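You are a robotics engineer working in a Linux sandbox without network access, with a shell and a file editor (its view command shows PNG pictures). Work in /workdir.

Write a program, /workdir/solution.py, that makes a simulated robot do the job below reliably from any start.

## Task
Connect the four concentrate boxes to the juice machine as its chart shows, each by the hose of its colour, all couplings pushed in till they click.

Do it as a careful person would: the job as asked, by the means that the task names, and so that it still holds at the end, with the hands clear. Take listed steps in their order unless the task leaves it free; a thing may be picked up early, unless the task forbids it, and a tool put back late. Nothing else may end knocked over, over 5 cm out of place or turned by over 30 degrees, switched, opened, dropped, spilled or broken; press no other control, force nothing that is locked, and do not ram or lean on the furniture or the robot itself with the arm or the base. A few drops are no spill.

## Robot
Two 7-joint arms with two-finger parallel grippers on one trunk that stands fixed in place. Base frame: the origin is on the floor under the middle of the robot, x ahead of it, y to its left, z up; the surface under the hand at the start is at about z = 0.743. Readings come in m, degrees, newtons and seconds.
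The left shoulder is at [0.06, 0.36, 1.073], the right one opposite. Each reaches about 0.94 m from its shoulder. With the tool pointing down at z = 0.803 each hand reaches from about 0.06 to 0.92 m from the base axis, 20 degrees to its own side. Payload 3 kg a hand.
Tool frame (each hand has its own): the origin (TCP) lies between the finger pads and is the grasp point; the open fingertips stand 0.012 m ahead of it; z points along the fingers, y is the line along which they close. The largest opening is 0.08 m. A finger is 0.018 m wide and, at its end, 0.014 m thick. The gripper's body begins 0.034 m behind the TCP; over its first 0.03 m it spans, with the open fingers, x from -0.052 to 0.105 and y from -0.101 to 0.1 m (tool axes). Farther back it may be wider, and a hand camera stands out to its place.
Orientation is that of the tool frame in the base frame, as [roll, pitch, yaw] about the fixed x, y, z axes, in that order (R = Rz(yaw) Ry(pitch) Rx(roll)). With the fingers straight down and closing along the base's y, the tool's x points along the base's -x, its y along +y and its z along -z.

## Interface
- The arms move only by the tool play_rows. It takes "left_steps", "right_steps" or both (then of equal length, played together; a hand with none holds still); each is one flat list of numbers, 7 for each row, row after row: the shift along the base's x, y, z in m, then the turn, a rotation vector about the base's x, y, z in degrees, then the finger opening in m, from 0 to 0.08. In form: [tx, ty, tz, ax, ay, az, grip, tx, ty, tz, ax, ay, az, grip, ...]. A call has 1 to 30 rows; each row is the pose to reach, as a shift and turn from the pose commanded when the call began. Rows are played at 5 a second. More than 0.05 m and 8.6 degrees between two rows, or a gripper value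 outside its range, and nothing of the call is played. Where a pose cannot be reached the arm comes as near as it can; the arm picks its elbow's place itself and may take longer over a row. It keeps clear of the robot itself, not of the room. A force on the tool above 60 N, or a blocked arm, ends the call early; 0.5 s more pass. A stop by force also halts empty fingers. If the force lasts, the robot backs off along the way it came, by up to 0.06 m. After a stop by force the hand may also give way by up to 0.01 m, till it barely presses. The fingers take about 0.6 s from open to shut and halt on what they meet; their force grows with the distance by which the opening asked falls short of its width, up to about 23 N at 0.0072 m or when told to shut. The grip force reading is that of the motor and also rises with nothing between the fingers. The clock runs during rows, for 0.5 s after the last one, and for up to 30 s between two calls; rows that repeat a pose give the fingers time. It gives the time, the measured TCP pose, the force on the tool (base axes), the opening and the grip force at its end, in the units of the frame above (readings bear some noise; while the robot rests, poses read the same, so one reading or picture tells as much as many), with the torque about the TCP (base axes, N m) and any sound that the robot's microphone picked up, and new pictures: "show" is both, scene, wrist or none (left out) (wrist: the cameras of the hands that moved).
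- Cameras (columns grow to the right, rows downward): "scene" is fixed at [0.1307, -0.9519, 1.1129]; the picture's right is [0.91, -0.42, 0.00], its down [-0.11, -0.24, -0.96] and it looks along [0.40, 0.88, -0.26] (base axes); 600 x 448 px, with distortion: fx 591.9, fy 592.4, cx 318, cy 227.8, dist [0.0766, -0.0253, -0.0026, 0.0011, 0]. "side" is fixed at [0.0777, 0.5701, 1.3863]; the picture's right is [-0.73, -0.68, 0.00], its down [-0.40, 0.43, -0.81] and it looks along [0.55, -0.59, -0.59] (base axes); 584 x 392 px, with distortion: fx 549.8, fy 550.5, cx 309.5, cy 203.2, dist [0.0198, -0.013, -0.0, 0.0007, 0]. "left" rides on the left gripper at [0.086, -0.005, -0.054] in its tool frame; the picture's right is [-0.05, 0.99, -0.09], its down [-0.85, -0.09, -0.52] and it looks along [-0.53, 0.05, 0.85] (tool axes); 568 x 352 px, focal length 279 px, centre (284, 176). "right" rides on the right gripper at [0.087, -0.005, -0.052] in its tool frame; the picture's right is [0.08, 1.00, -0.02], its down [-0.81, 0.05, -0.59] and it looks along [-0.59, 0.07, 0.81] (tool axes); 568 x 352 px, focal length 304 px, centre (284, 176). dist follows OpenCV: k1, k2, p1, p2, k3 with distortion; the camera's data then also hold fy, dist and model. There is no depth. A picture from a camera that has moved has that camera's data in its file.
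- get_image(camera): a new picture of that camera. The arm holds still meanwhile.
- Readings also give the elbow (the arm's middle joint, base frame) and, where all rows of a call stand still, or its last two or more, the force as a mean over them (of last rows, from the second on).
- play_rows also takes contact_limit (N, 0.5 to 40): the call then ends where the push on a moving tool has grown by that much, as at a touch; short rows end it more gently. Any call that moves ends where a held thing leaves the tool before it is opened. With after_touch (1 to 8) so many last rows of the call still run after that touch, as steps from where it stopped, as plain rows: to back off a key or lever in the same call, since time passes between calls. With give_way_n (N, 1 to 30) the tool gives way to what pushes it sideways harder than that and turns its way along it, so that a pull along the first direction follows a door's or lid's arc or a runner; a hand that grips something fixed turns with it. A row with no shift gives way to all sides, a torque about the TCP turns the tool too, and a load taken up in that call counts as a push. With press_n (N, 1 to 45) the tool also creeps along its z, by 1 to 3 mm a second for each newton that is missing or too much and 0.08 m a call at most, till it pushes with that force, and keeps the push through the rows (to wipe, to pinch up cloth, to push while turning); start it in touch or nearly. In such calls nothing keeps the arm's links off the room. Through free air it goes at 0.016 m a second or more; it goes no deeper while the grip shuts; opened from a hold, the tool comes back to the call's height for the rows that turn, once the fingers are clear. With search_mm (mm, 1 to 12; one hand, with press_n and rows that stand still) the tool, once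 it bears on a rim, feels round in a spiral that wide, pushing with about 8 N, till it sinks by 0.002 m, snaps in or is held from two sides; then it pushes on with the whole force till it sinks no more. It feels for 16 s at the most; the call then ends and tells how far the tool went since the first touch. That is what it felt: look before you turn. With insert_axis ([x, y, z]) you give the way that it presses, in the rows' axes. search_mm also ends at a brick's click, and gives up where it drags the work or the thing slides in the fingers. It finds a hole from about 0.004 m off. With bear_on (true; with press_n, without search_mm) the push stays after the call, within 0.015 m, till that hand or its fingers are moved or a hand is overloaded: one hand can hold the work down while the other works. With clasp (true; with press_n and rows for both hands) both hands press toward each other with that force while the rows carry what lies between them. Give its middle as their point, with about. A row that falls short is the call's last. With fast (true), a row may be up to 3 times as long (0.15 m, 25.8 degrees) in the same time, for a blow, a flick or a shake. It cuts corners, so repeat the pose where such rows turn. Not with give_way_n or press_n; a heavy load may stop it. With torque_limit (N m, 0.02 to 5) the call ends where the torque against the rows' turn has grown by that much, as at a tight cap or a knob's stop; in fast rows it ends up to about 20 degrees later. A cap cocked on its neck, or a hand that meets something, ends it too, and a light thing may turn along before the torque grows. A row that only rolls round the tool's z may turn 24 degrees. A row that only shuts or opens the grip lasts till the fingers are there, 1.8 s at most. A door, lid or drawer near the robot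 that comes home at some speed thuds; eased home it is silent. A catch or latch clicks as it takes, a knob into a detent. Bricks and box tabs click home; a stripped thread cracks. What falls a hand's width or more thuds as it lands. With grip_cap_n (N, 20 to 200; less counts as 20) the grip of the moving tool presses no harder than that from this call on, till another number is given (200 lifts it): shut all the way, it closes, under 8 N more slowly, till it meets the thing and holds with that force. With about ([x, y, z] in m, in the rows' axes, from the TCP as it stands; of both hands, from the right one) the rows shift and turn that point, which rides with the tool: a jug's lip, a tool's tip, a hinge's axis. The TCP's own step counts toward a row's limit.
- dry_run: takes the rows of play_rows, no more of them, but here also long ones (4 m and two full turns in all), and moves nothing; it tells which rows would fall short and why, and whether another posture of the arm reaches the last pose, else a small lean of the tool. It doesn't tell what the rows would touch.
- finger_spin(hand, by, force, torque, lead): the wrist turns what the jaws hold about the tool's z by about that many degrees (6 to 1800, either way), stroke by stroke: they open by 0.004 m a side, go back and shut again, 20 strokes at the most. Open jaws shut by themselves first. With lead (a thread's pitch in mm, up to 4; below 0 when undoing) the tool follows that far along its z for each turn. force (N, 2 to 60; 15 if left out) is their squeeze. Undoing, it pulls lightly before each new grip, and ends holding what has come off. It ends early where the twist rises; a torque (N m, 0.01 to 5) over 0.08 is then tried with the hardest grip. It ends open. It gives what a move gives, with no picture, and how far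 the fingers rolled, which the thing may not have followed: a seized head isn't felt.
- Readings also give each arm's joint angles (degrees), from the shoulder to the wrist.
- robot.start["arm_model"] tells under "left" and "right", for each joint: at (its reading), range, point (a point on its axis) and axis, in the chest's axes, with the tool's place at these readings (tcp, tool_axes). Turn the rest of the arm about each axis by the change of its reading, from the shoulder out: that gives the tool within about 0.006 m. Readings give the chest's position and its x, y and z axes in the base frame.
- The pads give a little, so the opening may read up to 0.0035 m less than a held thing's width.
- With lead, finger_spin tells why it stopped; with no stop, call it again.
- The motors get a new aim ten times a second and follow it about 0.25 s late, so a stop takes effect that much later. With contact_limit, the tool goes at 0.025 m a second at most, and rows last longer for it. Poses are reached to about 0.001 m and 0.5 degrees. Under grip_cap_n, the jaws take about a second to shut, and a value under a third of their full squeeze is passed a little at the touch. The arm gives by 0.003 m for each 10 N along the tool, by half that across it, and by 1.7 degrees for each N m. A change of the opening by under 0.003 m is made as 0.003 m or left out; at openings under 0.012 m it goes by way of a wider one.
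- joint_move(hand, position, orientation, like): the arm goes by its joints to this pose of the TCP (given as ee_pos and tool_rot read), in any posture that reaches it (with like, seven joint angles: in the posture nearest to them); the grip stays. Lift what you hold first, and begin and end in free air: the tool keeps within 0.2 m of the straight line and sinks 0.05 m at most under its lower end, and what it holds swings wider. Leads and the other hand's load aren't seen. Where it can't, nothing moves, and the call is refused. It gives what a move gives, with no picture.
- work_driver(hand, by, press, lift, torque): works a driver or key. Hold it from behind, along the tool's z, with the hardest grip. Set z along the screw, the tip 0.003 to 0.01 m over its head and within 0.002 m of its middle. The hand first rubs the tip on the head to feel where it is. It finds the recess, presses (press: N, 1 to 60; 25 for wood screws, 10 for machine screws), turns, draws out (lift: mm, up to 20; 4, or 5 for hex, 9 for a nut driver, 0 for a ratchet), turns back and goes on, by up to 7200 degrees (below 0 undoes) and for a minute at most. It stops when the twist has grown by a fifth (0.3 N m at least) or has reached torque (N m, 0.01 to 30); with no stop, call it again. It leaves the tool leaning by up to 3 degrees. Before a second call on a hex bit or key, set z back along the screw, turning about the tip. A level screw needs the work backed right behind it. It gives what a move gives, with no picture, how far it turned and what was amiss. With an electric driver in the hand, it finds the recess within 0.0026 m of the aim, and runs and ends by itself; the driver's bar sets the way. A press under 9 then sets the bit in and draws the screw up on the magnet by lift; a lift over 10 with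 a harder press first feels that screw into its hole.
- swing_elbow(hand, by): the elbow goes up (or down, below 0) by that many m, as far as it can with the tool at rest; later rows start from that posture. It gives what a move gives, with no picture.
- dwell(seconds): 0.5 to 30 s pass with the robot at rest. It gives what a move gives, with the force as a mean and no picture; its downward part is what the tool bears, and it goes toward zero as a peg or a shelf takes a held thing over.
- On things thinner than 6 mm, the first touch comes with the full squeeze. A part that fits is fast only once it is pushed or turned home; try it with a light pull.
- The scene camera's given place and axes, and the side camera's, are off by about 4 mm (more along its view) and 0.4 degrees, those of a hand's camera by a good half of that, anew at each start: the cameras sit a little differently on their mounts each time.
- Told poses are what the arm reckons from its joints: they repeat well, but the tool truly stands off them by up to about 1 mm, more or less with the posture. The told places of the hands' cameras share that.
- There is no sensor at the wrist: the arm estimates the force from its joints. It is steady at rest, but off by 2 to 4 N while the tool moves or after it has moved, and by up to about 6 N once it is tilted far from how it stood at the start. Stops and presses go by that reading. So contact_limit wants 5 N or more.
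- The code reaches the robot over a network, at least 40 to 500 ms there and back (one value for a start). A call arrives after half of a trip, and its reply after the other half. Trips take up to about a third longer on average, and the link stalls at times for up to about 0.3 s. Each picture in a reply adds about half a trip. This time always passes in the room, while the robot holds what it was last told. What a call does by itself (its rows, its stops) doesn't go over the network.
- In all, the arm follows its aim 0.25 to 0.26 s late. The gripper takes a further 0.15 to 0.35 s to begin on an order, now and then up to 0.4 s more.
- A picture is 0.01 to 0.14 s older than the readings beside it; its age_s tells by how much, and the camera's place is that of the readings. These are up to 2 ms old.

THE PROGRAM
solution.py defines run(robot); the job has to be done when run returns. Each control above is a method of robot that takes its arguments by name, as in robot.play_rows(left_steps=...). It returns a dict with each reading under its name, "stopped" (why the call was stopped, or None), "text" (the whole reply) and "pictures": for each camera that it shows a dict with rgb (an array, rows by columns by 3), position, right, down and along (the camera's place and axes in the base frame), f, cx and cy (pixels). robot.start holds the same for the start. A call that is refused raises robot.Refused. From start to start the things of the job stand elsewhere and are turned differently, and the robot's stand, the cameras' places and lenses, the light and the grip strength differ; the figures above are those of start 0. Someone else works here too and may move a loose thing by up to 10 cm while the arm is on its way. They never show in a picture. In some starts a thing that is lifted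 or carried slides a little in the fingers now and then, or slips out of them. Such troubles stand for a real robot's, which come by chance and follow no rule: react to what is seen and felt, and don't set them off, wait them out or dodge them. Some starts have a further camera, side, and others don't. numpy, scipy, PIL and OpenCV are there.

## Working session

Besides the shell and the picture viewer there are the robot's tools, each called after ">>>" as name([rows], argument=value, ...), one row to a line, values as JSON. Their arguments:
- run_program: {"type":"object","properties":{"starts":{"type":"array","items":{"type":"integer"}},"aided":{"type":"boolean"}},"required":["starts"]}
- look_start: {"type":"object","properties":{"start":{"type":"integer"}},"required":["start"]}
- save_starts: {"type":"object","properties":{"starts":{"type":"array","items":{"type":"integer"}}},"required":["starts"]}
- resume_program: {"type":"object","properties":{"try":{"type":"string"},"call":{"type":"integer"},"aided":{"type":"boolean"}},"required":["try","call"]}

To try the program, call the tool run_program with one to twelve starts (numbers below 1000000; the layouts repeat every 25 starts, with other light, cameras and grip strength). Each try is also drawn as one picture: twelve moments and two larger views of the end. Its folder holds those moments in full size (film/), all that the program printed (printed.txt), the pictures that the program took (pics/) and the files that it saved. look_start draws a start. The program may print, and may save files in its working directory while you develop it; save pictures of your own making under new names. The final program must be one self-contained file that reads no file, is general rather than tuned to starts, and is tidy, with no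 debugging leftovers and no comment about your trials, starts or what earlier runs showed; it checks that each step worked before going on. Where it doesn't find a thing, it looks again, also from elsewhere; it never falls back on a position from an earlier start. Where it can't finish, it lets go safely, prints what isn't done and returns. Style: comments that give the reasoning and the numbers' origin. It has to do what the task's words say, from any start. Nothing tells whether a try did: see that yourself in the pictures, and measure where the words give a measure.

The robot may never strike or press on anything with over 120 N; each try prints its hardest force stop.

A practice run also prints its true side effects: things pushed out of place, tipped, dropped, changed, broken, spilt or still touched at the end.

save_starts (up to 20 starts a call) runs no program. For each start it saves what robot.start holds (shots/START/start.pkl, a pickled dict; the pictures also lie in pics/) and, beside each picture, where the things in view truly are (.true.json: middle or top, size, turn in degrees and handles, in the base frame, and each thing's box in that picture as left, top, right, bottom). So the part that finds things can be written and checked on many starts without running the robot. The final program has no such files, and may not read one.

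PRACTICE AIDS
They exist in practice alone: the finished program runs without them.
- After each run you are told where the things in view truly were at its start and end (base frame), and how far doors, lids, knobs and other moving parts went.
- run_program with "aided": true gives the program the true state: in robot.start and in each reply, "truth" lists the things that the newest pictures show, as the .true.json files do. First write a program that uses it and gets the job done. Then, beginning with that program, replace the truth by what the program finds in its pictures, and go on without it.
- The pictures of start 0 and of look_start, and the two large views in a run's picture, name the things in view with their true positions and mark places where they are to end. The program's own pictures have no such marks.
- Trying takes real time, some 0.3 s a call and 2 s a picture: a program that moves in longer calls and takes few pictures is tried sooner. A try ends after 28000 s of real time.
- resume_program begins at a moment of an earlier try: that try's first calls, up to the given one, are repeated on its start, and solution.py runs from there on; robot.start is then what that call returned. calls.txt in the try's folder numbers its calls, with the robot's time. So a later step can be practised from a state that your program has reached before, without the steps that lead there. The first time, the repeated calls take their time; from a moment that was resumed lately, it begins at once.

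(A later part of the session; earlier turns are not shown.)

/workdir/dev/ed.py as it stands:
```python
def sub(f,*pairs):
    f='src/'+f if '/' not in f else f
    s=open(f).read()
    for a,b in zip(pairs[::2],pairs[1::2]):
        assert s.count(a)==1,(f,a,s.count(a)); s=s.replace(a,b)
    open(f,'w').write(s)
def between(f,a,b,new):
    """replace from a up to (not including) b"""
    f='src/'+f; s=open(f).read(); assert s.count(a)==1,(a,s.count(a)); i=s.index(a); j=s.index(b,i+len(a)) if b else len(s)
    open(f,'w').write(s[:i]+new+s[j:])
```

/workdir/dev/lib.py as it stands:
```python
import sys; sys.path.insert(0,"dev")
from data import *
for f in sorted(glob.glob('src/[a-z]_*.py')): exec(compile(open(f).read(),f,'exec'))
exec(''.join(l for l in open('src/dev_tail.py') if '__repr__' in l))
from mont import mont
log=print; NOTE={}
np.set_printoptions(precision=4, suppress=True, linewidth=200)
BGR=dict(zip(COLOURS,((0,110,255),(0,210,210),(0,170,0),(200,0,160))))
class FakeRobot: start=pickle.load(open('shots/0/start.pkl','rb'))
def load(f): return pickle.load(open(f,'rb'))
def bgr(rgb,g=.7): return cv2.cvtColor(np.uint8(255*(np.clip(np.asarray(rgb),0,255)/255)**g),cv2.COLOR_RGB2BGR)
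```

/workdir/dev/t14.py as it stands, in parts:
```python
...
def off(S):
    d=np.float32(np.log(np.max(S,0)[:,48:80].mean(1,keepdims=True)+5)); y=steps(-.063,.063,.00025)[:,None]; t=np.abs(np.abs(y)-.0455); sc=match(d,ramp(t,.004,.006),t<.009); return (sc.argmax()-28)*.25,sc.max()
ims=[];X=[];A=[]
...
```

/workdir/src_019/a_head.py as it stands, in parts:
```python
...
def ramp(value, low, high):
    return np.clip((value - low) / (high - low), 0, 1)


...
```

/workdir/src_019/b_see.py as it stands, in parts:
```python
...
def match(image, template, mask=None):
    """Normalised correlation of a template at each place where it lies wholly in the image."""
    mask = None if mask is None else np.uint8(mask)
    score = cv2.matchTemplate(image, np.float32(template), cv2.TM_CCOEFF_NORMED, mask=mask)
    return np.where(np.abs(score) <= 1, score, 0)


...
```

```bash
cd /workdir && python - <<'E'
import sys; sys.path.insert(0,'dev')
from ed import *
sub('dev/t14.py',"t=np.abs(np.abs(y)-.0455); sc=match(d,ramp(t,.004,.006),t<.009)","t=np.abs(y)-.05; sc=match(d,ramp(t,-.001,.001),np.abs(t)<.007)")
E
python dev/t14.py | cut -c1-80 | head -22
```

```text
200 l err -2.6 | one -2.0 0.88 | two -2.2 0.84 | all -2.5 0.84
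200 r err 0.8 | one 0.8 0.86 | two 0.0 0.85 | all -0.2 0.86
204 l err 0.1 | one 0.2 0.97 | two -0.2 0.96 | all -0.2 0.90
204 r err -3.2 | one -2.8 0.99 | two -2.8 0.99 | all -2.5 0.98
208 l err -3.6 | one -2.8 0.97 | two -2.8 0.97 | all -3.0 0.95
208 r err -0.6 | one -0.8 0.84 | two 0.8 0.86 | all 0.8 0.84
213 l err -0.9 | one 1.0 0.80 | two 0.8 0.85 | all 0.2 0.88
213 r err 1.0 | one -1.0 0.84 | two -0.8 0.85 | all -0.8 0.85
216 l err -1.1 | one 0.2 0.97 | two -0.2 0.97 | all -0.2 0.97
216 r err -4.5 | one -3.5 0.79 | two -3.2 0.82 | all -0.5 0.79
219 l err 0.9 | one -1.5 0.41 | two -0.8 0.90 | all -0.8 0.91
219 r err -3.5 | one -3.0 0.96 | two -3.0 0.96 | all -3.2 0.99
224 l err -1.1 | one 0.0 0.97 | two 0.0 0.97 | all -0.2 0.97
224 r err -3.9 | one -3.5 0.84 | two -2.2 0.84 | all -1.5 0.82
301 l err 1.8 | one 0.2 0.97 | two 0.2 0.98 | all 0.8 0.98
301 r err 2.2 | one 0.0 0.90 | two 0.2 0.90 | all 0.0 0.94
305 l err -2.0 | one -1.0 0.96 | two -1.0 0.96 | all -1.2 0.95
305 r err -1.3 | one -1.2 0.97 | two -1.2 0.96 | all -1.2 0.96
310 l err 3.2 | one 3.2 0.94 | two 3.2 0.95 | all 3.2 0.89
310 r err -4.7 | one -2.8 0.83 | two -3.2 0.86 | all -2.2 0.75
315 r err -2.9 | one -2.2 0.98 | two -2.2 0.98 | all -2.5 0.97
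[-1.2301 -0.8571] [2.2499 1.4912] 1.4472801050476478 [ 1.1672 -0.2296]
```

```bash
cd /workdir && wc -l src/*.py && cat src/a_head.py src/b_see.py
```

```text
  107 src/a_head.py
  253 src/b_see.py
  162 src/c_move.py
  189 src/d_push.py
   32 src/dev_tail.py
  224 src/e_bench.py
  120 src/f_grip.py
  198 src/g_job.py
 1285 total
"""Connect four concentrate boxes to the juice machine, each by the hose of its colour."""
import contextlib
import itertools
from dataclasses import dataclass

import cv2
import numpy as np
from scipy import ndimage
from scipy.spatial.transform import Rotation

UP = np.array([0.0, 0.0, 1.0])
HANDS = {"left": 1, "right": -1}  # the sign of y on each hand's side
COLOURS = ("orange", "yellow", "green", "purple")  # by rising hue

# Sizes of the parts in m, by triangulation from the hand cameras and by touch.
BOX_DEPTH, BOX_WIDTH, BOX_HEIGHT = 0.16, 0.105, 0.188
HOLE_HEIGHT = 0.05  # of ports and box sockets alike
HEX_LENGTH, HEX_WIDTH, NIPPLE_LENGTH = 0.030, 0.018, 0.016
HOSE_LENGTH, HOSE_WIDTH = 0.52, 0.007

# Once the machine is found, everything is reckoned in its frame: the origin lies on the table
# under the middle of the port block's face, x leads into the machine and y to the left.
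PORT_Y = (0.087, 0.029, -0.029, -0.087)  # ports 1 to 4
ROW_Z = (0.325, 0.271, 0.217, 0.163)  # chart rows 1 to 4
CHART_X = 0.049
RAIL_X, RAIL_END_Y = 0.162, 0.46  # the fixed rail behind the boxes
FOOT_X, FOOT_END_Y = 0.141, 0.178  # the machine's bolted feet stand out in front of it
EDGE_X, EDGE_Y = -0.333, 0.6  # the table's front and side edges
# Outlines on the table are rectangles: x, y, heading, half length, half width.
CABINET = np.array([0.249, 0, 0, 0.2, 0.154])
PORT_BLOCK = np.array([0.025, 0, 0, 0.025, 0.124])


# ---------------------------------------------------------------------------------- geometry

def direction(heading):
    """The level unit vector at a heading in degrees, or at each of many."""
    angle = np.radians(heading)
    return np.stack([np.cos(angle), np.sin(angle), np.zeros_like(angle)], -1)


def heading_of(vector):
    return np.degrees(np.arctan2(vector[..., 1], vector[..., 0]))


def wrap(angle, period=360):
    return (angle + period / 2) % period - period / 2


def steps(low, high, step):
    """From low to high, both included."""
    return np.arange(low, high + step / 2, step)


def ramp(value, low, high):
    return np.clip((value - low) / (high - low), 0, 1)


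@dataclass
class Frame:
    """An upright frame: a place and a heading in degrees."""
    origin: np.ndarray
    heading: float = 0.0

    @property
    def axes(self):
        return np.array([direction(self.heading), direction(self.heading + 90), UP])

    def world(self, points):
        return self.origin + np.asarray(points) @ self.axes

    def local(self, points):
        return (np.asarray(points) - self.origin) @ self.axes.T


def grid(x, y, z):
    """All points with these coordinates; two ranges and one number make a plane."""
    return np.squeeze(np.stack(np.meshgrid(x, y, z, indexing="ij"), -1))


def rectangle(place, heading, back, front, half_width):
    """The outline that reaches from back to front of a place along a heading; also for arrays."""
    middle = place[..., :2] + direction(heading)[..., :2] * (front + back) / 2
    parts = (middle[..., 0], middle[..., 1], heading, (front - back) / 2, half_width)
    return np.stack(np.broadcast_arrays(*parts), -1)


def box_outline(place, heading):
    return rectangle(place, heading, -BOX_DEPTH / 2, BOX_DEPTH / 2, BOX_WIDTH / 2)


def gap(outlines, obstacles):
    """The gap from each outline to the nearest obstacle, along the best separating axis; below 0
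    where they overlap."""
    def beyond_sides(one, other):
        x, y, heading, length, width = np.moveaxis(one, -1, 0)
        dx, dy = other[..., 0] - x, other[..., 1] - y
        own, turn = np.radians(heading), np.radians(other[..., 2] - heading)
        cos, sin = np.abs(np.cos(turn)), np.abs(np.sin(turn))
        return np.maximum(
            np.abs(dx * np.cos(own) + dy * np.sin(own)) - length - other[..., 3] * cos - other[..., 4] * sin,
            np.abs(dy * np.cos(own) - dx * np.sin(own)) - width - other[..., 3] * sin - other[..., 4] * cos)

    return np.min([np.maximum(beyond_sides(outlines, obstacle), beyond_sides(obstacle, outlines))
                   for obstacle in obstacles], 0)


# ------------------------------------------------------------------------------------ seeing

class View:
    """A hand camera's picture that can be read at points given in a frame."""

    def __init__(self, picture, frame, cast=1.0):
        self.position = frame.local(picture["position"])
        self.axes = np.array([picture["right"], picture["down"], picture["along"]]) @ frame.axes.T
        self.focal, self.centre = picture["f"], np.array([picture["cx"], picture["cy"]])
        rgb = np.asarray(picture["rgb"], np.float32)
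        # The colour cast is divided out, less so near 255, where clipping has already removed it.
        self.rgb = np.float32(rgb / (cast + (1 - cast) * (rgb / 255) ** 12))
        self.layers = colour_layers(self.rgb)

    def pixels(self, points):
        seen = (np.asarray(points) - self.position) @ self.axes.T
        return seen[..., :2] / np.maximum(seen[..., 2:], 1e-3) * self.focal + self.centre

    def read(self, points, image=None):
        """The picture, or a layer of its size, at a grid of points; 0 where out of view."""
        at = np.float32(self.pixels(points))
        return cv2.remap(self.rgb if image is None else image, at, None, cv2.INTER_LINEAR)

    def distance(self, points):
        """How far points are; 10 m more outside the picture or in its last quarter, where the
        fingers are."""
        share = self.pixels(points) / self.rgb.shape[1::-1]
        hidden = ((share < 0) | (share > [1, 0.75])).any(-1)
        return np.linalg.norm(points - self.position, axis=-1) + 10 * hidden

    def blank(self, corners):
        """Take a convex thing out of the colour layers."""
        pixels = np.clip(self.pixels(corners.reshape(-1, 3)), -20000, 20000)
        for layer in self.layers.values():
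            cv2.fillConvexPoly(layer, cv2.convexHull(np.int32(pixels)), 0)


def nearest_view(views, point):
    return min(views, key=lambda view: np.linalg.norm(view.position - point))


def paint_at(views, colours, points):
    """How clearly a grid of points has one of these colours, each in the nearest view of it."""
    nearest = np.argmin([view.distance(points) for view in views], 0)
    return np.choose(nearest, [view.read(points, sum(view.layers[name] for name in colours)) for view in views])


def colour_layers(rgb):
    """For each colour, from 0 to 1, how clearly each pixel has it."""
    hue, saturation, value = cv2.split(cv2.cvtColor(rgb, cv2.COLOR_RGB2HSV))
    vivid = ramp(saturation, 0.08, 0.33) * ramp(saturation * value, 15, 40)
    # Floor tiles and bare cardboard are faintly warm, so warm colours have to be stronger.
    warm = ramp(saturation, 0.12, 0.42) * ramp(saturation * value, 35, 65) * (hue > 10) * (hue < 75)
    # Bright light shifts orange toward yellow, so the border between them rises with it.
    yellow = ramp(hue - 8.5 * ramp(value, 120, 220), 33, 39)
    layers = (warm * (1 - yellow), warm * yellow,
              vivid * (hue >= 75) * (hue < 150), vivid * (hue > 250) * (hue < 320))
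    return dict(zip(COLOURS, np.float32(layers)))


def colour_cast(view):
    """A camera's colour cast, from the grey steel of the table."""
    table = view.read(grid(steps(-0.32, -0.08, 0.004), steps(-0.55, 0.55, 0.004), 0))
    high, low = table.max(2), table.min(2)
    grey = table[(low > 0.6 * high) & (high > 60) & (high < 235)]
    return np.median(grey / grey.mean(1, keepdims=True), 0) if len(grey) else 1.0


def main_hue(rgb):
    """The hue of a patch's paint; lettering covers less than half of it."""
    hue, saturation, value = cv2.split(cv2.cvtColor(rgb, cv2.COLOR_RGB2HSV))
    purity = saturation * value / (value + 40)
    return np.median(hue[purity >= np.median(purity)])


def by_hue(hues):
    """Which of four hues is each colour's, by their order; None unless they are four distinct ones."""
    if len(hues) != len(COLOURS) or np.diff(np.sort(hues)).min() < 8:
        return None
    return dict(zip(COLOURS, np.argsort(hues)))


def match(image, template, mask=None):
    """Normalised correlation of a template at each place where it lies wholly in the image."""
    mask = None if mask is None else np.uint8(mask)
    score = cv2.matchTemplate(image, np.float32(template), cv2.TM_CCOEFF_NORMED, mask=mask)
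    return np.where(np.abs(score) <= 1, score, 0)


def cover(image, template):
    """The image's mean under a template, at the same places as match."""
    return cv2.matchTemplate(image, np.float32(template / template.sum()), cv2.TM_CCORR)


def peaks(score, cells_apart, least):
    return np.argwhere((score == ndimage.maximum_filter(score, int(cells_apart))) & (score > least))


def distinct(fits, apart):
    """Of (score, frame) pairs, best first, those that don't lie near a better one."""
    kept = []
    for score, frame in sorted(fits, key=lambda fit: -fit[0]):
        if all(np.linalg.norm(frame.origin - other.origin) > apart for _, other in kept):
            kept.append((score, frame))
    return kept


def best_of(fits):
    """The frame of the best of some (score, frame) pairs; None if there are none."""
    return max(fits, key=lambda fit: fit[0], default=(0, None))[1]


def padded(offsets, span):
    """The range that a template of this span covers when shifted by each of the offsets."""
    return offsets[0] + span[0] + (span[1] - span[0]) * np.arange(len(offsets) + len(span) - 1)


def fit_chart(views, guess, turns, xs, y_reach, z_reach, step):
    """Machine frames near a guess in which the chart's pattern of ink fits, with their scores."""
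    y, z = steps(-0.14, 0.14, step), steps(0.133, 0.359, step)
    Y, Z = np.meshgrid(y, z, indexing="ij")
    off_row = np.min([np.abs(Z - row) for row in ROW_Z], 0)
    off_number, off_label = np.abs(Y - 0.1105), np.abs(Y + 0.056)
    ink = (off_row < 0.0225) & ((off_number < 0.0215) | (off_label < 0.078))
    ink |= (off_row < 0.005) & (np.abs(Y) < 0.13) | (Z > 0.356)  # joining lines, heading
    lettering = (off_row < 0.019) & ((off_number < 0.015) | (off_label < 0.052))
    ys, zs = steps(-y_reach, y_reach, step), steps(-z_reach, z_reach, step)
    paleness = [view.rgb.min(2) for view in views]  # every ink is dark in some channel
    for turn, x in itertools.product(turns, xs):
        frame = Frame(guess.origin, guess.heading + turn)
        plane = frame.world(grid(CHART_X + x, padded(ys, y), padded(zs, z)))
        score = np.mean([match(view.read(plane, pale), ~ink, ~lettering)
                         for view, pale in zip(views, paleness)], 0)
        for i, j in peaks(score, 0.05 / step, 0.45):
            yield score[i, j], Frame(frame.world([x, ys[i], zs[j]]), frame.heading)


def find_machine(views):
    """The machine's frame, or None if its chart isn't seen."""
    ahead = Frame(np.array([0.78, 0.0, 0.743]))  # within reach, at the told height of the table
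    rough = best_of(fit_chart(views, ahead, steps(-30, 30, 6), steps(-0.24, 0.24, 0.012), 0.6, 0.03, 0.005))
    if rough is None:
        return None
    fine = fit_chart(views, rough, steps(-5, 5, 0.5), steps(-0.012, 0.012, 0.002), 0.012, 0.009, 0.0015)
    return best_of(fit for fit in fine if fit[0] > 0.6)


def read_chart(views):
    """The index of the port for each colour, or None if the labels aren't clear."""
    labels = [grid(CHART_X, steps(-0.13, 0.018, 0.002), z + steps(-0.019, 0.019, 0.002)) for z in ROW_Z]
    return by_hue([main_hue(np.vstack([view.read(label) for view in views])) for label in labels])


def fit_boxes(view, guess, turns, reach, step):
    """Frames near a guess in which a box's top, coloured with a white tape along it, fits."""
    x, y = steps(-0.088, 0.088, step), steps(-0.06, 0.06, step)
    X, Y = np.meshgrid(x, y, indexing="ij")
    top, middle = (np.abs(X) < BOX_DEPTH / 2) & (np.abs(Y) < BOX_WIDTH / 2), np.abs(Y) < 0.021
    shifts = steps(-reach, reach, step)
    # The light comes from above, so a top is paler than the sides, but much brighter.
    value, paleness = view.rgb.max(2), view.rgb.min(2)
    paint = ramp(value - paleness, 10, 45) * value
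    for turn in turns:
        frame = Frame(guess.origin, guess.heading + turn)
        plane = frame.world(grid(padded(shifts, x), padded(shifts, y), BOX_HEIGHT))
        painted, pale = view.read(plane, paint), view.read(plane, paleness)
        score = (match(painted, top & ~middle) + match(pale, top & middle, top | middle)) / 2
        score *= ramp(cover(painted, top & ~middle), 0, 80)
        for i, j in peaks(score, 0.1 / step, 0.45):
            yield score[i, j], Frame(frame.world([shifts[i], shifts[j], 0]), frame.heading)


def box_hue(view, box):
    """A number that orders boxes as their colours. Glare blurs the tops' orange and yellow, which
    the sides keep apart at 24 and 44 degrees; other hues there may be reflections."""
    x, y, _ = box.local(view.position)
    across, band = steps(-0.045, 0.045, 0.003), steps(0.115, 0.175, 0.003)
    side = (grid(np.sign(x) * BOX_DEPTH / 2, across, band) if abs(x) > abs(y)
            else grid(across, np.sign(y) * BOX_WIDTH / 2, band))
    top = grid(across, [-0.045, -0.037, -0.03, 0.03, 0.037, 0.045], BOX_HEIGHT)
    top_hue, side_hue = (main_hue(view.read(box.world(patch))) for patch in (top, side))
    return max(top_hue, 60) + min(side_hue, 45)


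def find_boxes(views):
    """By colour, the frame under each box's middle, with x from its socket to its back; None
    unless all four are seen."""
    rough = [fit for view in views
             for fit in fit_boxes(view, Frame(np.zeros(3)), steps(-90, 80, 10), 0.7, 0.008)]
    fine = [fit for _, guess in distinct(rough, 0.1)[:6]
            for fit in fit_boxes(nearest_view(views, guess.origin), guess, steps(-10, 10, 1), 0.018, 0.001)]
    # A box's ends look alike from above; the socket is in the one toward the table's front.
    boxes = [Frame(box.origin, wrap(box.heading, 180)) for score, box in distinct(fine, 0.1)[:4] if score > 0.6]
    order = by_hue([box_hue(nearest_view(views, box.origin), box) for box in boxes])
    log('boxes', ' | '.join('%.2f h%.0f %.3f %.3f %.0f' % (s, box_hue(nearest_view(views, b.origin), b), *b.origin[:2], wrap(b.heading, 180)) for s, b in sorted(distinct(fine, .1), key=lambda f: -f[1].origin[1])))  #dev
    return order and {colour: boxes[index] for colour, index in order.items()}


def fit_couplings(view, colour, middle, headings, x_reach, y_reach, step):
    """Frames in a level area in which a coupling of a colour fits, with their scores. A
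    coupling's frame lies in the middle of its hexagon and heads for the nipple."""
    span = steps(-0.042, 0.042, step)
    xs, ys = steps(-x_reach, x_reach, step), steps(-y_reach, y_reach, step)
    image = view.read(middle + grid(padded(xs, span), padded(ys, span), 0), view.layers[colour])
    scores = []
    for heading in headings:
        X, Y, _ = np.moveaxis(Frame(np.zeros(3), heading).local(grid(span, span, 0)), -1, 0)
        hexagon = ramp(HEX_LENGTH / 2 - np.abs(X), -step, step) * ramp(0.0102 - np.abs(Y), -step, step)
        # Behind the hexagon come 10 mm of bare ferrule, then the hose; the nipple is white.
        hose = (X < -0.025) * ramp(HOSE_WIDTH / 2 - np.abs(Y), -0.002, 0.002)
        near = (X > -0.04) & (X < 0.034) & (np.abs(Y) < np.where(np.abs(X) < 0.024, 0.017, 0.008))
        near &= (np.abs(X) > 0.015) | (np.abs(Y) > 0.004)  # the upper flat may glare white
        scores.append(match(image, hexagon + hose, near) * ramp(cover(image, hexagon * near), 0.1, 0.3))
    best, which = np.max(scores, 0), np.argmax(scores, 0)
    for i, j in peaks(best, 0.03 / step, 0.55):
        yield best[i, j], Frame(middle + [xs[i], ys[j], 0], headings[which[i, j]])


def find_socket(view, guess):
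    """The socket near a guess, a pale ring of 23 mm round a dark hole, or None."""
    step = 0.0005
    span, ys, zs = (steps(-reach, reach, step) for reach in (0.014, 0.02, 0.012))
    radius = np.hypot(*np.meshgrid(span, span))
    ring = ramp(radius, 0.004, 0.006) * ramp(radius, 0.0125, 0.0105)
    face = view.read(guess.world(grid(0, padded(ys, span), padded(zs, span))), view.rgb.min(2))
    score = match(face, ring, radius < 0.014)
    log('socket %.2f' % score.max(), [(round(ys[i], 4), round(zs[j], 4)) for i, j in np.argwhere(score == score.max())])  #dev
    return best_of((score[i, j], Frame(guess.world([0, ys[i], 0]), guess.heading))
                   for i, j in peaks(score, len(ys), 0.55))


def is_filled(views, colour, hole):
    """Whether a coupling of a colour stands out of a hole. Only the rear of its hexagon counts,
    since a socket has a halo of the same colour."""
    rear = hole.world(grid(steps(-0.028, -0.02, 0.002), steps(-0.024, 0.024, 0.002), 0))
    log('  filled', colour, '%.2f' % cover(paint_at(views, [colour], rear), np.ones((5, 7))).max())  #dev
    return cover(paint_at(views, [colour], rear), np.ones((5, 7))).max() > 0.22


def trace_hose(views, colour, coupling):
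    """Points 1 cm apart from a coupling's middle along its hose, as far as that is seen."""
    points = list(coupling.world(grid(-steps(0, 0.03, 0.01), 0, 0)))
    heading, unseen = coupling.heading + 180, 0
    turns, ahead = steps(-45, 45, 3), steps(0.006, 0.03, 0.003)
    while len(points) < 100 * HOSE_LENGTH and unseen < 5:  # other hoses hide a few cm at most
        rays = points[-1] + direction(heading + turns)[:, None] * ahead[:, None]
        support = np.average(paint_at(views, [colour], rays), 1, 1 / ahead) - np.abs(turns) / 300
        unseen = 0 if support.max() > 0.2 else unseen + 1
        heading += 0 if unseen else turns[support.argmax()]
        points.append(points[-1] + 0.01 * direction(heading))
    return np.array(points[:len(points) - unseen])
```

```bash
cd /workdir && cat src/c_move.py src/d_push.py
```

```text
# ------------------------------------------------------------------------------------ moving

FINGERS_DOWN = Rotation.from_euler("y", 180, degrees=True)


@dataclass
class Pose:
    """A tool pose. The fingers point down and lean by tilt toward the heading, by roll to its
    left; they close across the heading, and the camera trails behind."""
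    at: np.ndarray
    heading: float
    tilt: float = 0.0
    roll: float = 0.0

    @property
    def rotation(self):
        angles = [self.heading, -self.tilt, self.roll]
        return Rotation.from_euler("ZYX", angles, degrees=True) * FINGERS_DOWN

    def shifted(self, by):
        return Pose(self.at + by, self.heading, self.tilt, self.roll)

    def at_height(self, z):
        return self.shifted((z - self.at[2]) * UP)

    def upright(self, z):
        """With the fingers straight down and the hand over the same ground. The arm travels and
        turns like this: a leaning hand takes the wrist through its straight pose, where it flips."""
        return Pose(self.at - self.tilt / 1000 * direction(self.heading), self.heading).at_height(z)

    def way_to(self, goal, step):
        """Poses up to the goal, at most step m and 8 degrees apart (a row may turn 8.6)."""
        start, end = (np.array([*pose.at, pose.heading, pose.tilt, pose.roll]) for pose in (self, goal))
        change = end - start
        turn = np.hypot(abs(change[3]) + abs(change[5]), change[4])
        count = int(max(np.linalg.norm(change[:3]) / step, turn / 8)) + 1
        return [Pose(row[:3], *row[3:]) for row in np.linspace(start, end, count + 1)[1:]]


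def camera_pose(place, heading, tilt):
    """The tool pose that puts the hand's camera at a place."""
    pose = Pose(np.asarray(place), heading, tilt)
    return pose.shifted(-pose.rotation.apply([0.086, -0.005, -0.053]))


def hand_room(at, heading, tilt, obstacles):
    """How far a low hand stays off some obstacles. Its outline from above was found by touch: the
    wide body, a lug in front of it and the camera behind; higher up, the wrist leans out further."""
    parts = (rectangle(at, heading, -0.035 - tilt / 900, 0.03 - tilt / 1100, 0.102),
             rectangle(at, heading, 0, 0.053 - tilt / 1000, 0.025),
             rectangle(at, heading, -0.12 - tilt / 1000, -0.03, 0.048))
    wrist = rectangle(at, heading, -0.07 - tilt / 220, -tilt / 600, 0.07)
    return np.min([gap(part, obstacles) for part in parts] + [gap(wrist, [CABINET])], 0)


class Arms:
    """The robot, moved by poses in a frame, with its latest readings."""

    def __init__(self, robot):
        self.robot, self.last = robot, robot.start
        self.model = robot.start["arm_model"]
        self.frame = Frame(np.zeros(3))
        self.opening = dict.fromkeys(HANDS, 0.08)
        self.clicks = 0

    def pose(self, hand):
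        rotation = Rotation.from_euler("xyz", self.last[f"{hand}_tool_rot"], degrees=True)
        heading, pitch, roll = (rotation * FINGERS_DOWN.inv()).as_euler("ZYX", degrees=True)
        at = self.frame.local(self.last[f"{hand}_ee_pos"])
        return Pose(at, self.unwound(hand, at, heading - self.frame.heading), -pitch, roll)

    def gap(self, hand):
        return self.last[f"{hand}_finger_gap"]

    def force(self, hand):
        return self.frame.axes @ self.last[f"{hand}_force"]

    def shoulder(self, hand):
        return self.frame.local(np.add(self.last["chest position"], self.model[hand]["point"][0]))

    def easy_heading(self, hand, at):
        """The heading at which the wrist's last joint is in mid range: with the fingers down, that
        joint reads the heading less the bearing from the shoulder, mirrored on the right."""
        return HANDS[hand] * np.mean(self.model[hand]["range"][-1]) + heading_of(at - self.shoulder(hand))

    def unwound(self, hand, at, heading):
        """The same heading, as the number that the wrist gets to without passing its limit."""
        easy = self.easy_heading(hand, at)
        return easy + wrap(heading - easy)

    def reserve(self, hand, at, heading, tilt):
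        """How far inside the arm's reach poses lie, in m; a degree of the wrist counts as 1 mm.
        The lengths and angles are those of the arm's model, with the elbow up."""
        lean = np.radians(tilt)
        flange = at - 0.207 * (np.sin(lean) * direction(heading) - np.cos(lean) * UP)
        twist = np.abs(wrap(heading - self.easy_heading(hand, flange)))
        span = flange - self.shoulder(hand)
        outward = np.arctan(np.tan(lean) * np.cos(np.radians(heading - heading_of(span))))
        ahead = np.hypot(span[..., 0], span[..., 1]) - 0.088 * np.cos(outward)
        down = 0.088 * np.sin(outward) - span[..., 2]
        stretch = np.hypot(ahead, down)  # to the wrist, by an upper arm of 0.327 and a forearm of 0.393
        slope = np.arctan2(down, ahead) + np.arccos(np.minimum(1, (stretch + 0.0475 / stretch) / 0.786))
        bend = np.degrees(slope + outward) + 12 - 90  # backward, from the forearm's axis
        return np.min([0.703 - stretch, stretch - 0.22, (152 - twist) / 1000, (28 - bend) / 1000], 0)

    def play(self, paths, step=0.045, hold=0, **options):
        """Take each hand through its poses, then rest for hold rows. False if one fell short."""
        rows = {}
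        for hand, path in paths.items():
            rows[hand] = [self.pose(hand)]
            for goal in path:
                goal = Pose(goal.at, self.unwound(hand, goal.at, goal.heading), goal.tilt, goal.roll)
                rows[hand] += rows[hand][-1].way_to(goal, step)
        count = max(map(len, rows.values())) + hold
        # 20 rows a call keep its whole turn under the 180 degrees that a rotation vector can tell.
        for first in range(1, count, 20):
            call = {}
            for hand, poses in rows.items():
                poses = poses + poses[-1:] * (count - len(poses))
                start = poses[first - 1]
                call[f"{hand}_steps"] = [
                    float(number) for pose in poses[first:first + 20] for number in (
                        *(pose.at - start.at) @ self.frame.axes,
                        *(pose.rotation * start.rotation.inv()).as_rotvec(degrees=True) @ self.frame.axes,
                        self.opening[hand])]
            self.last = self.robot.play_rows(**call, **options)
            trace_call(self, paths, options, first + 20 >= count)  #dev
            self.clicks += any("heard" in line and "snap" in line for line in self.last["text"].splitlines())
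            if self.last["stopped"] or "out of reach" in self.last["text"]:
                return False
        return True

    def move(self, hand, *path, **options):
        return self.play({hand: path}, **options)

    def feel(self, hand, *path):
        """Move slowly, as is due among things, and stop at a touch or a taut hose."""
        return self.move(hand, *path, step=0.02, contact_limit=11)

    def grip(self, hand, opening):
        self.opening[hand] = opening
        self.move(hand, hold=1)

    def untwist(self, hand, pose):
        """Rows let the upper arm and forearm drift about their own axes, in the end to their limits.
        In free air, take up a pose with a posture like the one at the start."""
        twists = np.take(self.last[f"{hand}_joint angles"], [2, 4])
        miss = np.linalg.norm(self.pose(hand).at - pose.at)
        if (np.abs(twists).max() > 25 or miss > 0.01) and miss < 0.15:
            rotation = Pose(pose.at, pose.heading + self.frame.heading, pose.tilt).rotation
            with contextlib.suppress(self.robot.Refused):
                self.last = self.robot.joint_move(
                    hand=hand, position=self.frame.world(pose.at).tolist(),
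                    orientation=rotation.as_euler("xyz", degrees=True).tolist(), like=self.model[hand]["at"])
            log('  untwist', hand, twists); trace_call(self, {hand: [pose]}, {})  #dev

    def picture(self, hand):
        reply = self.robot.get_image(camera=hand)
        trace_picture(self, hand, reply)  #dev
        return reply["pictures"][hand]


# ------------------------------------------------------------------- planning pushes on boxes
# A box slides at 8 to 17 N and a coupling takes up to 20 N to click, so each box has to stand
# square against the rail. It is too wide to grip; the shut fingertips push it there.

# Tilt and height of the pushing tool: low, or else with the gripper's body above the boxes and
# only the fingers beside them. Any but the lowest push could tip a box over its long edge.
PUSH_STYLES = ((42, 0.08), (42, 0.11), (25, 0.178), (8, 0.172))
# The hand is always turned off the face's normal, so that one finger touches, with its corner. That
# holds by friction up to a slant of about 40 degrees; two fingers flat on a face chatter and skid.
PUSH_SKEWS, PUSH_SLANTS = (-60, -35, -18, 18, 35, 60), (-30, -15, 0, 15, 30)
PUSH_STEP = 0.005
FRICTION_RADIUS = 0.095  # a box bears on its corners
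LONGEST_SPAN = 0.465  # from port to socket; the hose is 0.52 m long and needs two bends


@dataclass
class Push:
    colour: str
    hand: str
    opening: float
    path: list  # of tool poses, from 17 mm (twice the cameras' error) before the first touch on
    result: Frame
    effort: float


def slot_limits(port):
    """Between which y a box is in reach of its hose and has at least 2 cm of rail behind it."""
    outmost = RAIL_END_Y + BOX_WIDTH / 2 - 0.02
    return np.clip(PORT_Y[port] + np.array([-1, 1]) * LONGEST_SPAN, -outmost, outmost)


def dot(a, b):
    return (a * b).sum(-1)


def cross(a, b):
    return a[..., 0] * b[..., 1] - a[..., 1] * b[..., 0]


def turned(points, heading):
    return points[..., :1] * direction(heading) + points[..., 1:2] * direction(heading + 90)


def hind_corner(place, heading):
    """From a box's middle to the corner that meets the rail or a foot first, and the slack left there."""
    corners = np.array([BOX_DEPTH * direction(heading) + BOX_WIDTH * direction(heading + side) for side in (90, -90)]) / 2
    x, y, _ = np.moveaxis(place + corners, -1, 0)
    slack = np.where(np.abs(y) < FOOT_END_Y, FOOT_X, RAIL_X) - x
    return np.where((slack[0] < slack[1])[..., None], *corners), slack.min(0)


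def is_backed(place, heading, turn=2, play=0.005):
    """Whether a box stands square against the rail or a foot."""
    return (np.abs(heading) < turn) & (hind_corner(place, heading)[1] < play)


def slide(box, contacts, forces):
    """Places and headings, step by step, of a box that is pushed slowly at each of some points in
    some direction (both in its own frame), and whether most of the push still moves it. It moves
    along the sum of the forces and turns by their torque over the square of the friction radius."""
    place, heading = np.tile(box.origin, (len(forces), 1)), np.full(len(forces), float(box.heading))
    track, outward = [(place, heading, np.full(len(forces), True))], np.copysign(90, box.origin[1])
    for _ in range(44):
        force, arm = direction(heading + forces), turned(contacts, heading)
        spin = cross(arm, force) / FRICTION_RADIUS ** 2
        corner, slack = hind_corner(place, heading)
        # With that corner past the rail's end, the end meets the box's back, or nothing stops it.
        past = np.maximum(0, np.abs((place + corner)[:, 1]) - RAIL_END_Y + 0.012) * np.sign(place[:, 1])
        missed = past * heading > 0
        inset = (past * ~missed)[:, None] * direction(heading + 90)
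        corner, on_rail = corner - inset, slack + inset[:, 0] < 0
        # Short of the rail, the inner rear corner may meet the machine's side.
        inner = (BOX_DEPTH * direction(heading) + BOX_WIDTH * direction(heading - outward)) / 2
        on_side = ~on_rail & (gap(rectangle(place + inner, 0, 0, 0, 0), [CABINET]) < 0.002)
        corner, facing = np.where(on_side[:, None], inner, corner), np.where(on_side, outward, 180)
        # Either wall holds that corner still, or lets it slip with a friction of 0.7 (35 degrees).
        lever, normal = np.cross(UP, corner) / FRICTION_RADIUS, direction(facing)
        speed = force + np.cross(UP, corner) * spin[:, None]
        holding = lever * (dot(lever, speed) / (1 + dot(lever, lever)))[:, None] - speed
        way = direction(facing + np.clip(wrap(heading_of(holding) - facing), -35, 35))
        size = -dot(speed, normal) / (dot(way, normal) + dot(lever, normal) * dot(lever, way))
        reaction = way * (np.maximum(size, 0) * (on_side | on_rail & ~missed))[:, None]
        shift, spin = force + reaction, spin + cross(corner, reaction) / FRICTION_RADIUS ** 2
        advance = np.linalg.norm(shift + np.cross(UP, arm) * spin[:, None], axis=1)
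        free = np.hypot(np.linalg.norm(shift, axis=1), spin * FRICTION_RADIUS) > 0.6
        # A corner beside the rail's end has to come forward, or it hooks behind it.
        free &= ~(missed & (slack < 0.007) & (speed[:, 0] > -0.3))
        scale = PUSH_STEP / np.maximum(advance, 0.4)
        place, heading = place + shift * scale[:, None], heading + np.degrees(spin * scale)
        track.append((place, heading, free))
    return map(np.array, zip(*track))


def work_left(colour, place, heading, others, ports):
    """About how many pushes a box still needs."""
    def slot(place, heading):  # pushed on its front, it slides to the rail and turns about its corner
        corner, slack = hind_corner(place, heading)
        return (place + corner)[..., 1] + slack * np.sin(np.radians(heading)) + cross(corner, direction(heading))

    y = slot(place, heading)
    allowed = np.clip(np.copysign(np.maximum(np.abs(y), CABINET[4] + BOX_WIDTH / 2), y), *slot_limits(ports[colour]))
    astray = np.abs(y - allowed)
    done = is_backed(place, heading) & (astray < 0.005)
    for other in others:  # a box that still has to turn needs more room
        astray += np.maximum(0, BOX_WIDTH + np.abs(heading) / 3000 - np.abs(allowed - slot(other.origin, other.heading)))
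    return np.where(done, 0, 1.5 + np.abs(heading) / 30 + astray / 0.03)


def good_pushes(arms, colour, boxes, ports, tried):
    """The most promising pushes on one box that keep box and hand clear of everything else."""
    faces, contacts, slants = [], [], []
    for face, share, slant in itertools.product((0, 90, -90), (-1, -0.5, 0, 0.5, 1), PUSH_SLANTS):
        depth, width = (BOX_DEPTH, BOX_WIDTH) if face % 180 == 0 else (BOX_WIDTH, BOX_DEPTH)
        contacts.append(turned(np.array([-depth / 2, share * (width / 2 - 0.018)]), face))
        faces.append(face)
        slants.append(slant)
    faces, contacts, slants = np.array(faces), np.array(contacts), np.array(slants)
    place, heading, free = slide(boxes[colour], contacts, faces + slants)
    others = [box for name, box in boxes.items() if name != colour]
    obstacles = [box_outline(box.origin, box.heading) for box in others] + [CABINET]
    # Where there is no other way, a box may nudge its neighbour aside or glance off the machine.
    overlap = np.maximum.accumulate(np.maximum(0, 0.002 - gap(box_outline(place, heading), obstacles + [PORT_BLOCK])))
    # A slanted push would slip then.
    free &= (overlap < np.where(np.abs(slants) > 20, 0.003, 0.035)) & (np.abs(heading) < 85)
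    free &= (np.abs(place[..., 1]) < np.maximum(EDGE_Y - 0.065, np.abs(place[0, :, 1]) + 0.001))
    touch, facing = place + turned(contacts, heading), heading + faces
    travel = PUSH_STEP * np.arange(len(place))[:, None]
    left = work_left(colour, place, heading, others, ports)
    hand = "left" if boxes[colour].origin[1] > 0 else "right"
    options = []
    for (tilt, height), skew in itertools.product(PUSH_STYLES, PUSH_SKEWS):
        aim, opening = facing + skew, 0.04 if height < 0.17 else 0.004  # spread out past the lug
        at = touch - fingertip_lead(tilt) * direction(aim) + height * UP
        at += np.sign(skew) * (opening / 2 + 0.012) * direction(aim + 90)
        if height < 0.17:
            clear = hand_room(at, aim, tilt, obstacles + [box_outline(place, heading)] + [PORT_BLOCK] * (height < 0.1)) > 0.005
        else:
            clear = gap(rectangle(at, aim, -0.03 - tilt / 2500, 0.012, 0.02), obstacles) > 0.006
        clear &= (hand_room(at, aim, tilt, [CABINET]) > 0.012) & ((height < 0.1) | (faces == 0))
        possible = np.logical_and.accumulate(free & clear & (arms.reserve(hand, at, aim, tilt) > 0))
        effort = 0.6 + 2 * travel + np.abs(slants) / 120 + abs(skew) / 300 + 5 * height + overlap / 0.025
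        # A box that turns less than foreseen mustn't come to lie flat on the fingers.
        effort += ramp(np.sign(skew) * (heading[0] - heading), abs(skew) - 15, abs(skew))
        effort += ramp(np.abs(place[..., 1]), RAIL_END_Y - 0.02, RAIL_END_Y + 0.04)
        effort += sum(2.0 * (np.linalg.norm(at[0] - push.path[1].at, axis=1) < 0.01) for push in tried)
        # Pushes shorter than the cameras' error might not touch at all.
        total = np.where(possible & ((travel > 0.012) | (left == 0)), left + effort, np.inf)
        options += [(total[end, k], k, end, at, aim, tilt, opening, effort[end, k])
                    for k, end in enumerate(total.argmin(0)) if np.isfinite(total[end, k])]
    pushes = {}
    for _, k, end, at, aim, tilt, opening, effort in sorted(options, key=lambda option: option[0]):
        # One push for each face and sense of turning keeps the choice varied.
        kind = (faces[k], np.round((heading[end, k] - heading[0, k]) / 15), np.round(place[end, k, 1] / 0.025))
        if kind not in pushes and len(pushes) < 16:
            path = [Pose(at[i, k], aim[i, k], tilt) for i in range(end + 1)]
            path.insert(0, path[0].shifted(-0.017 * direction(facing[0, k])))
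            pushes[kind] = Push(colour, hand, opening, path, Frame(place[end, k], heading[end, k]), effort)
    return pushes.values()


def fingertip_lead(tilt):
    """How far the fingertips' front edge stands ahead of the TCP."""
    return 0.012 * np.sin(np.radians(tilt)) + 0.009 * np.cos(np.radians(tilt))


def plan_pushes(arms, boxes, movable, ports, tried):
    """A short series of pushes that backs the movable boxes, or gets nearest to it: a best-first search."""
    def plan(pushes, state):
        left = sum(work_left(colour, state[colour].origin, state[colour].heading,
                             [box for name, box in state.items() if name != colour], ports)
                   for colour in movable)
        return 1.2 * left + sum(push.effort for push in pushes), left, pushes, state

    def cell(state):
        return tuple(np.round([[*state[colour].origin / 0.02, state[colour].heading / 10] for colour in movable]).flat)

    queue, visited = [plan([], boxes)], {}
    while queue and len(visited) < 80:
        queue.sort(key=lambda entry: entry[0])
        cost, left, pushes, state = queue.pop(0)
        if left == 0:
            return pushes
        if cell(state) not in visited:
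            visited[cell(state)] = (cost if pushes else np.inf, pushes)
            queue += [plan(pushes + [push], {**state, colour: push.result})
                      for colour in movable for push in good_pushes(arms, colour, state, ports, tried)]
    return min(visited.values(), key=lambda entry: entry[0])[1]
```

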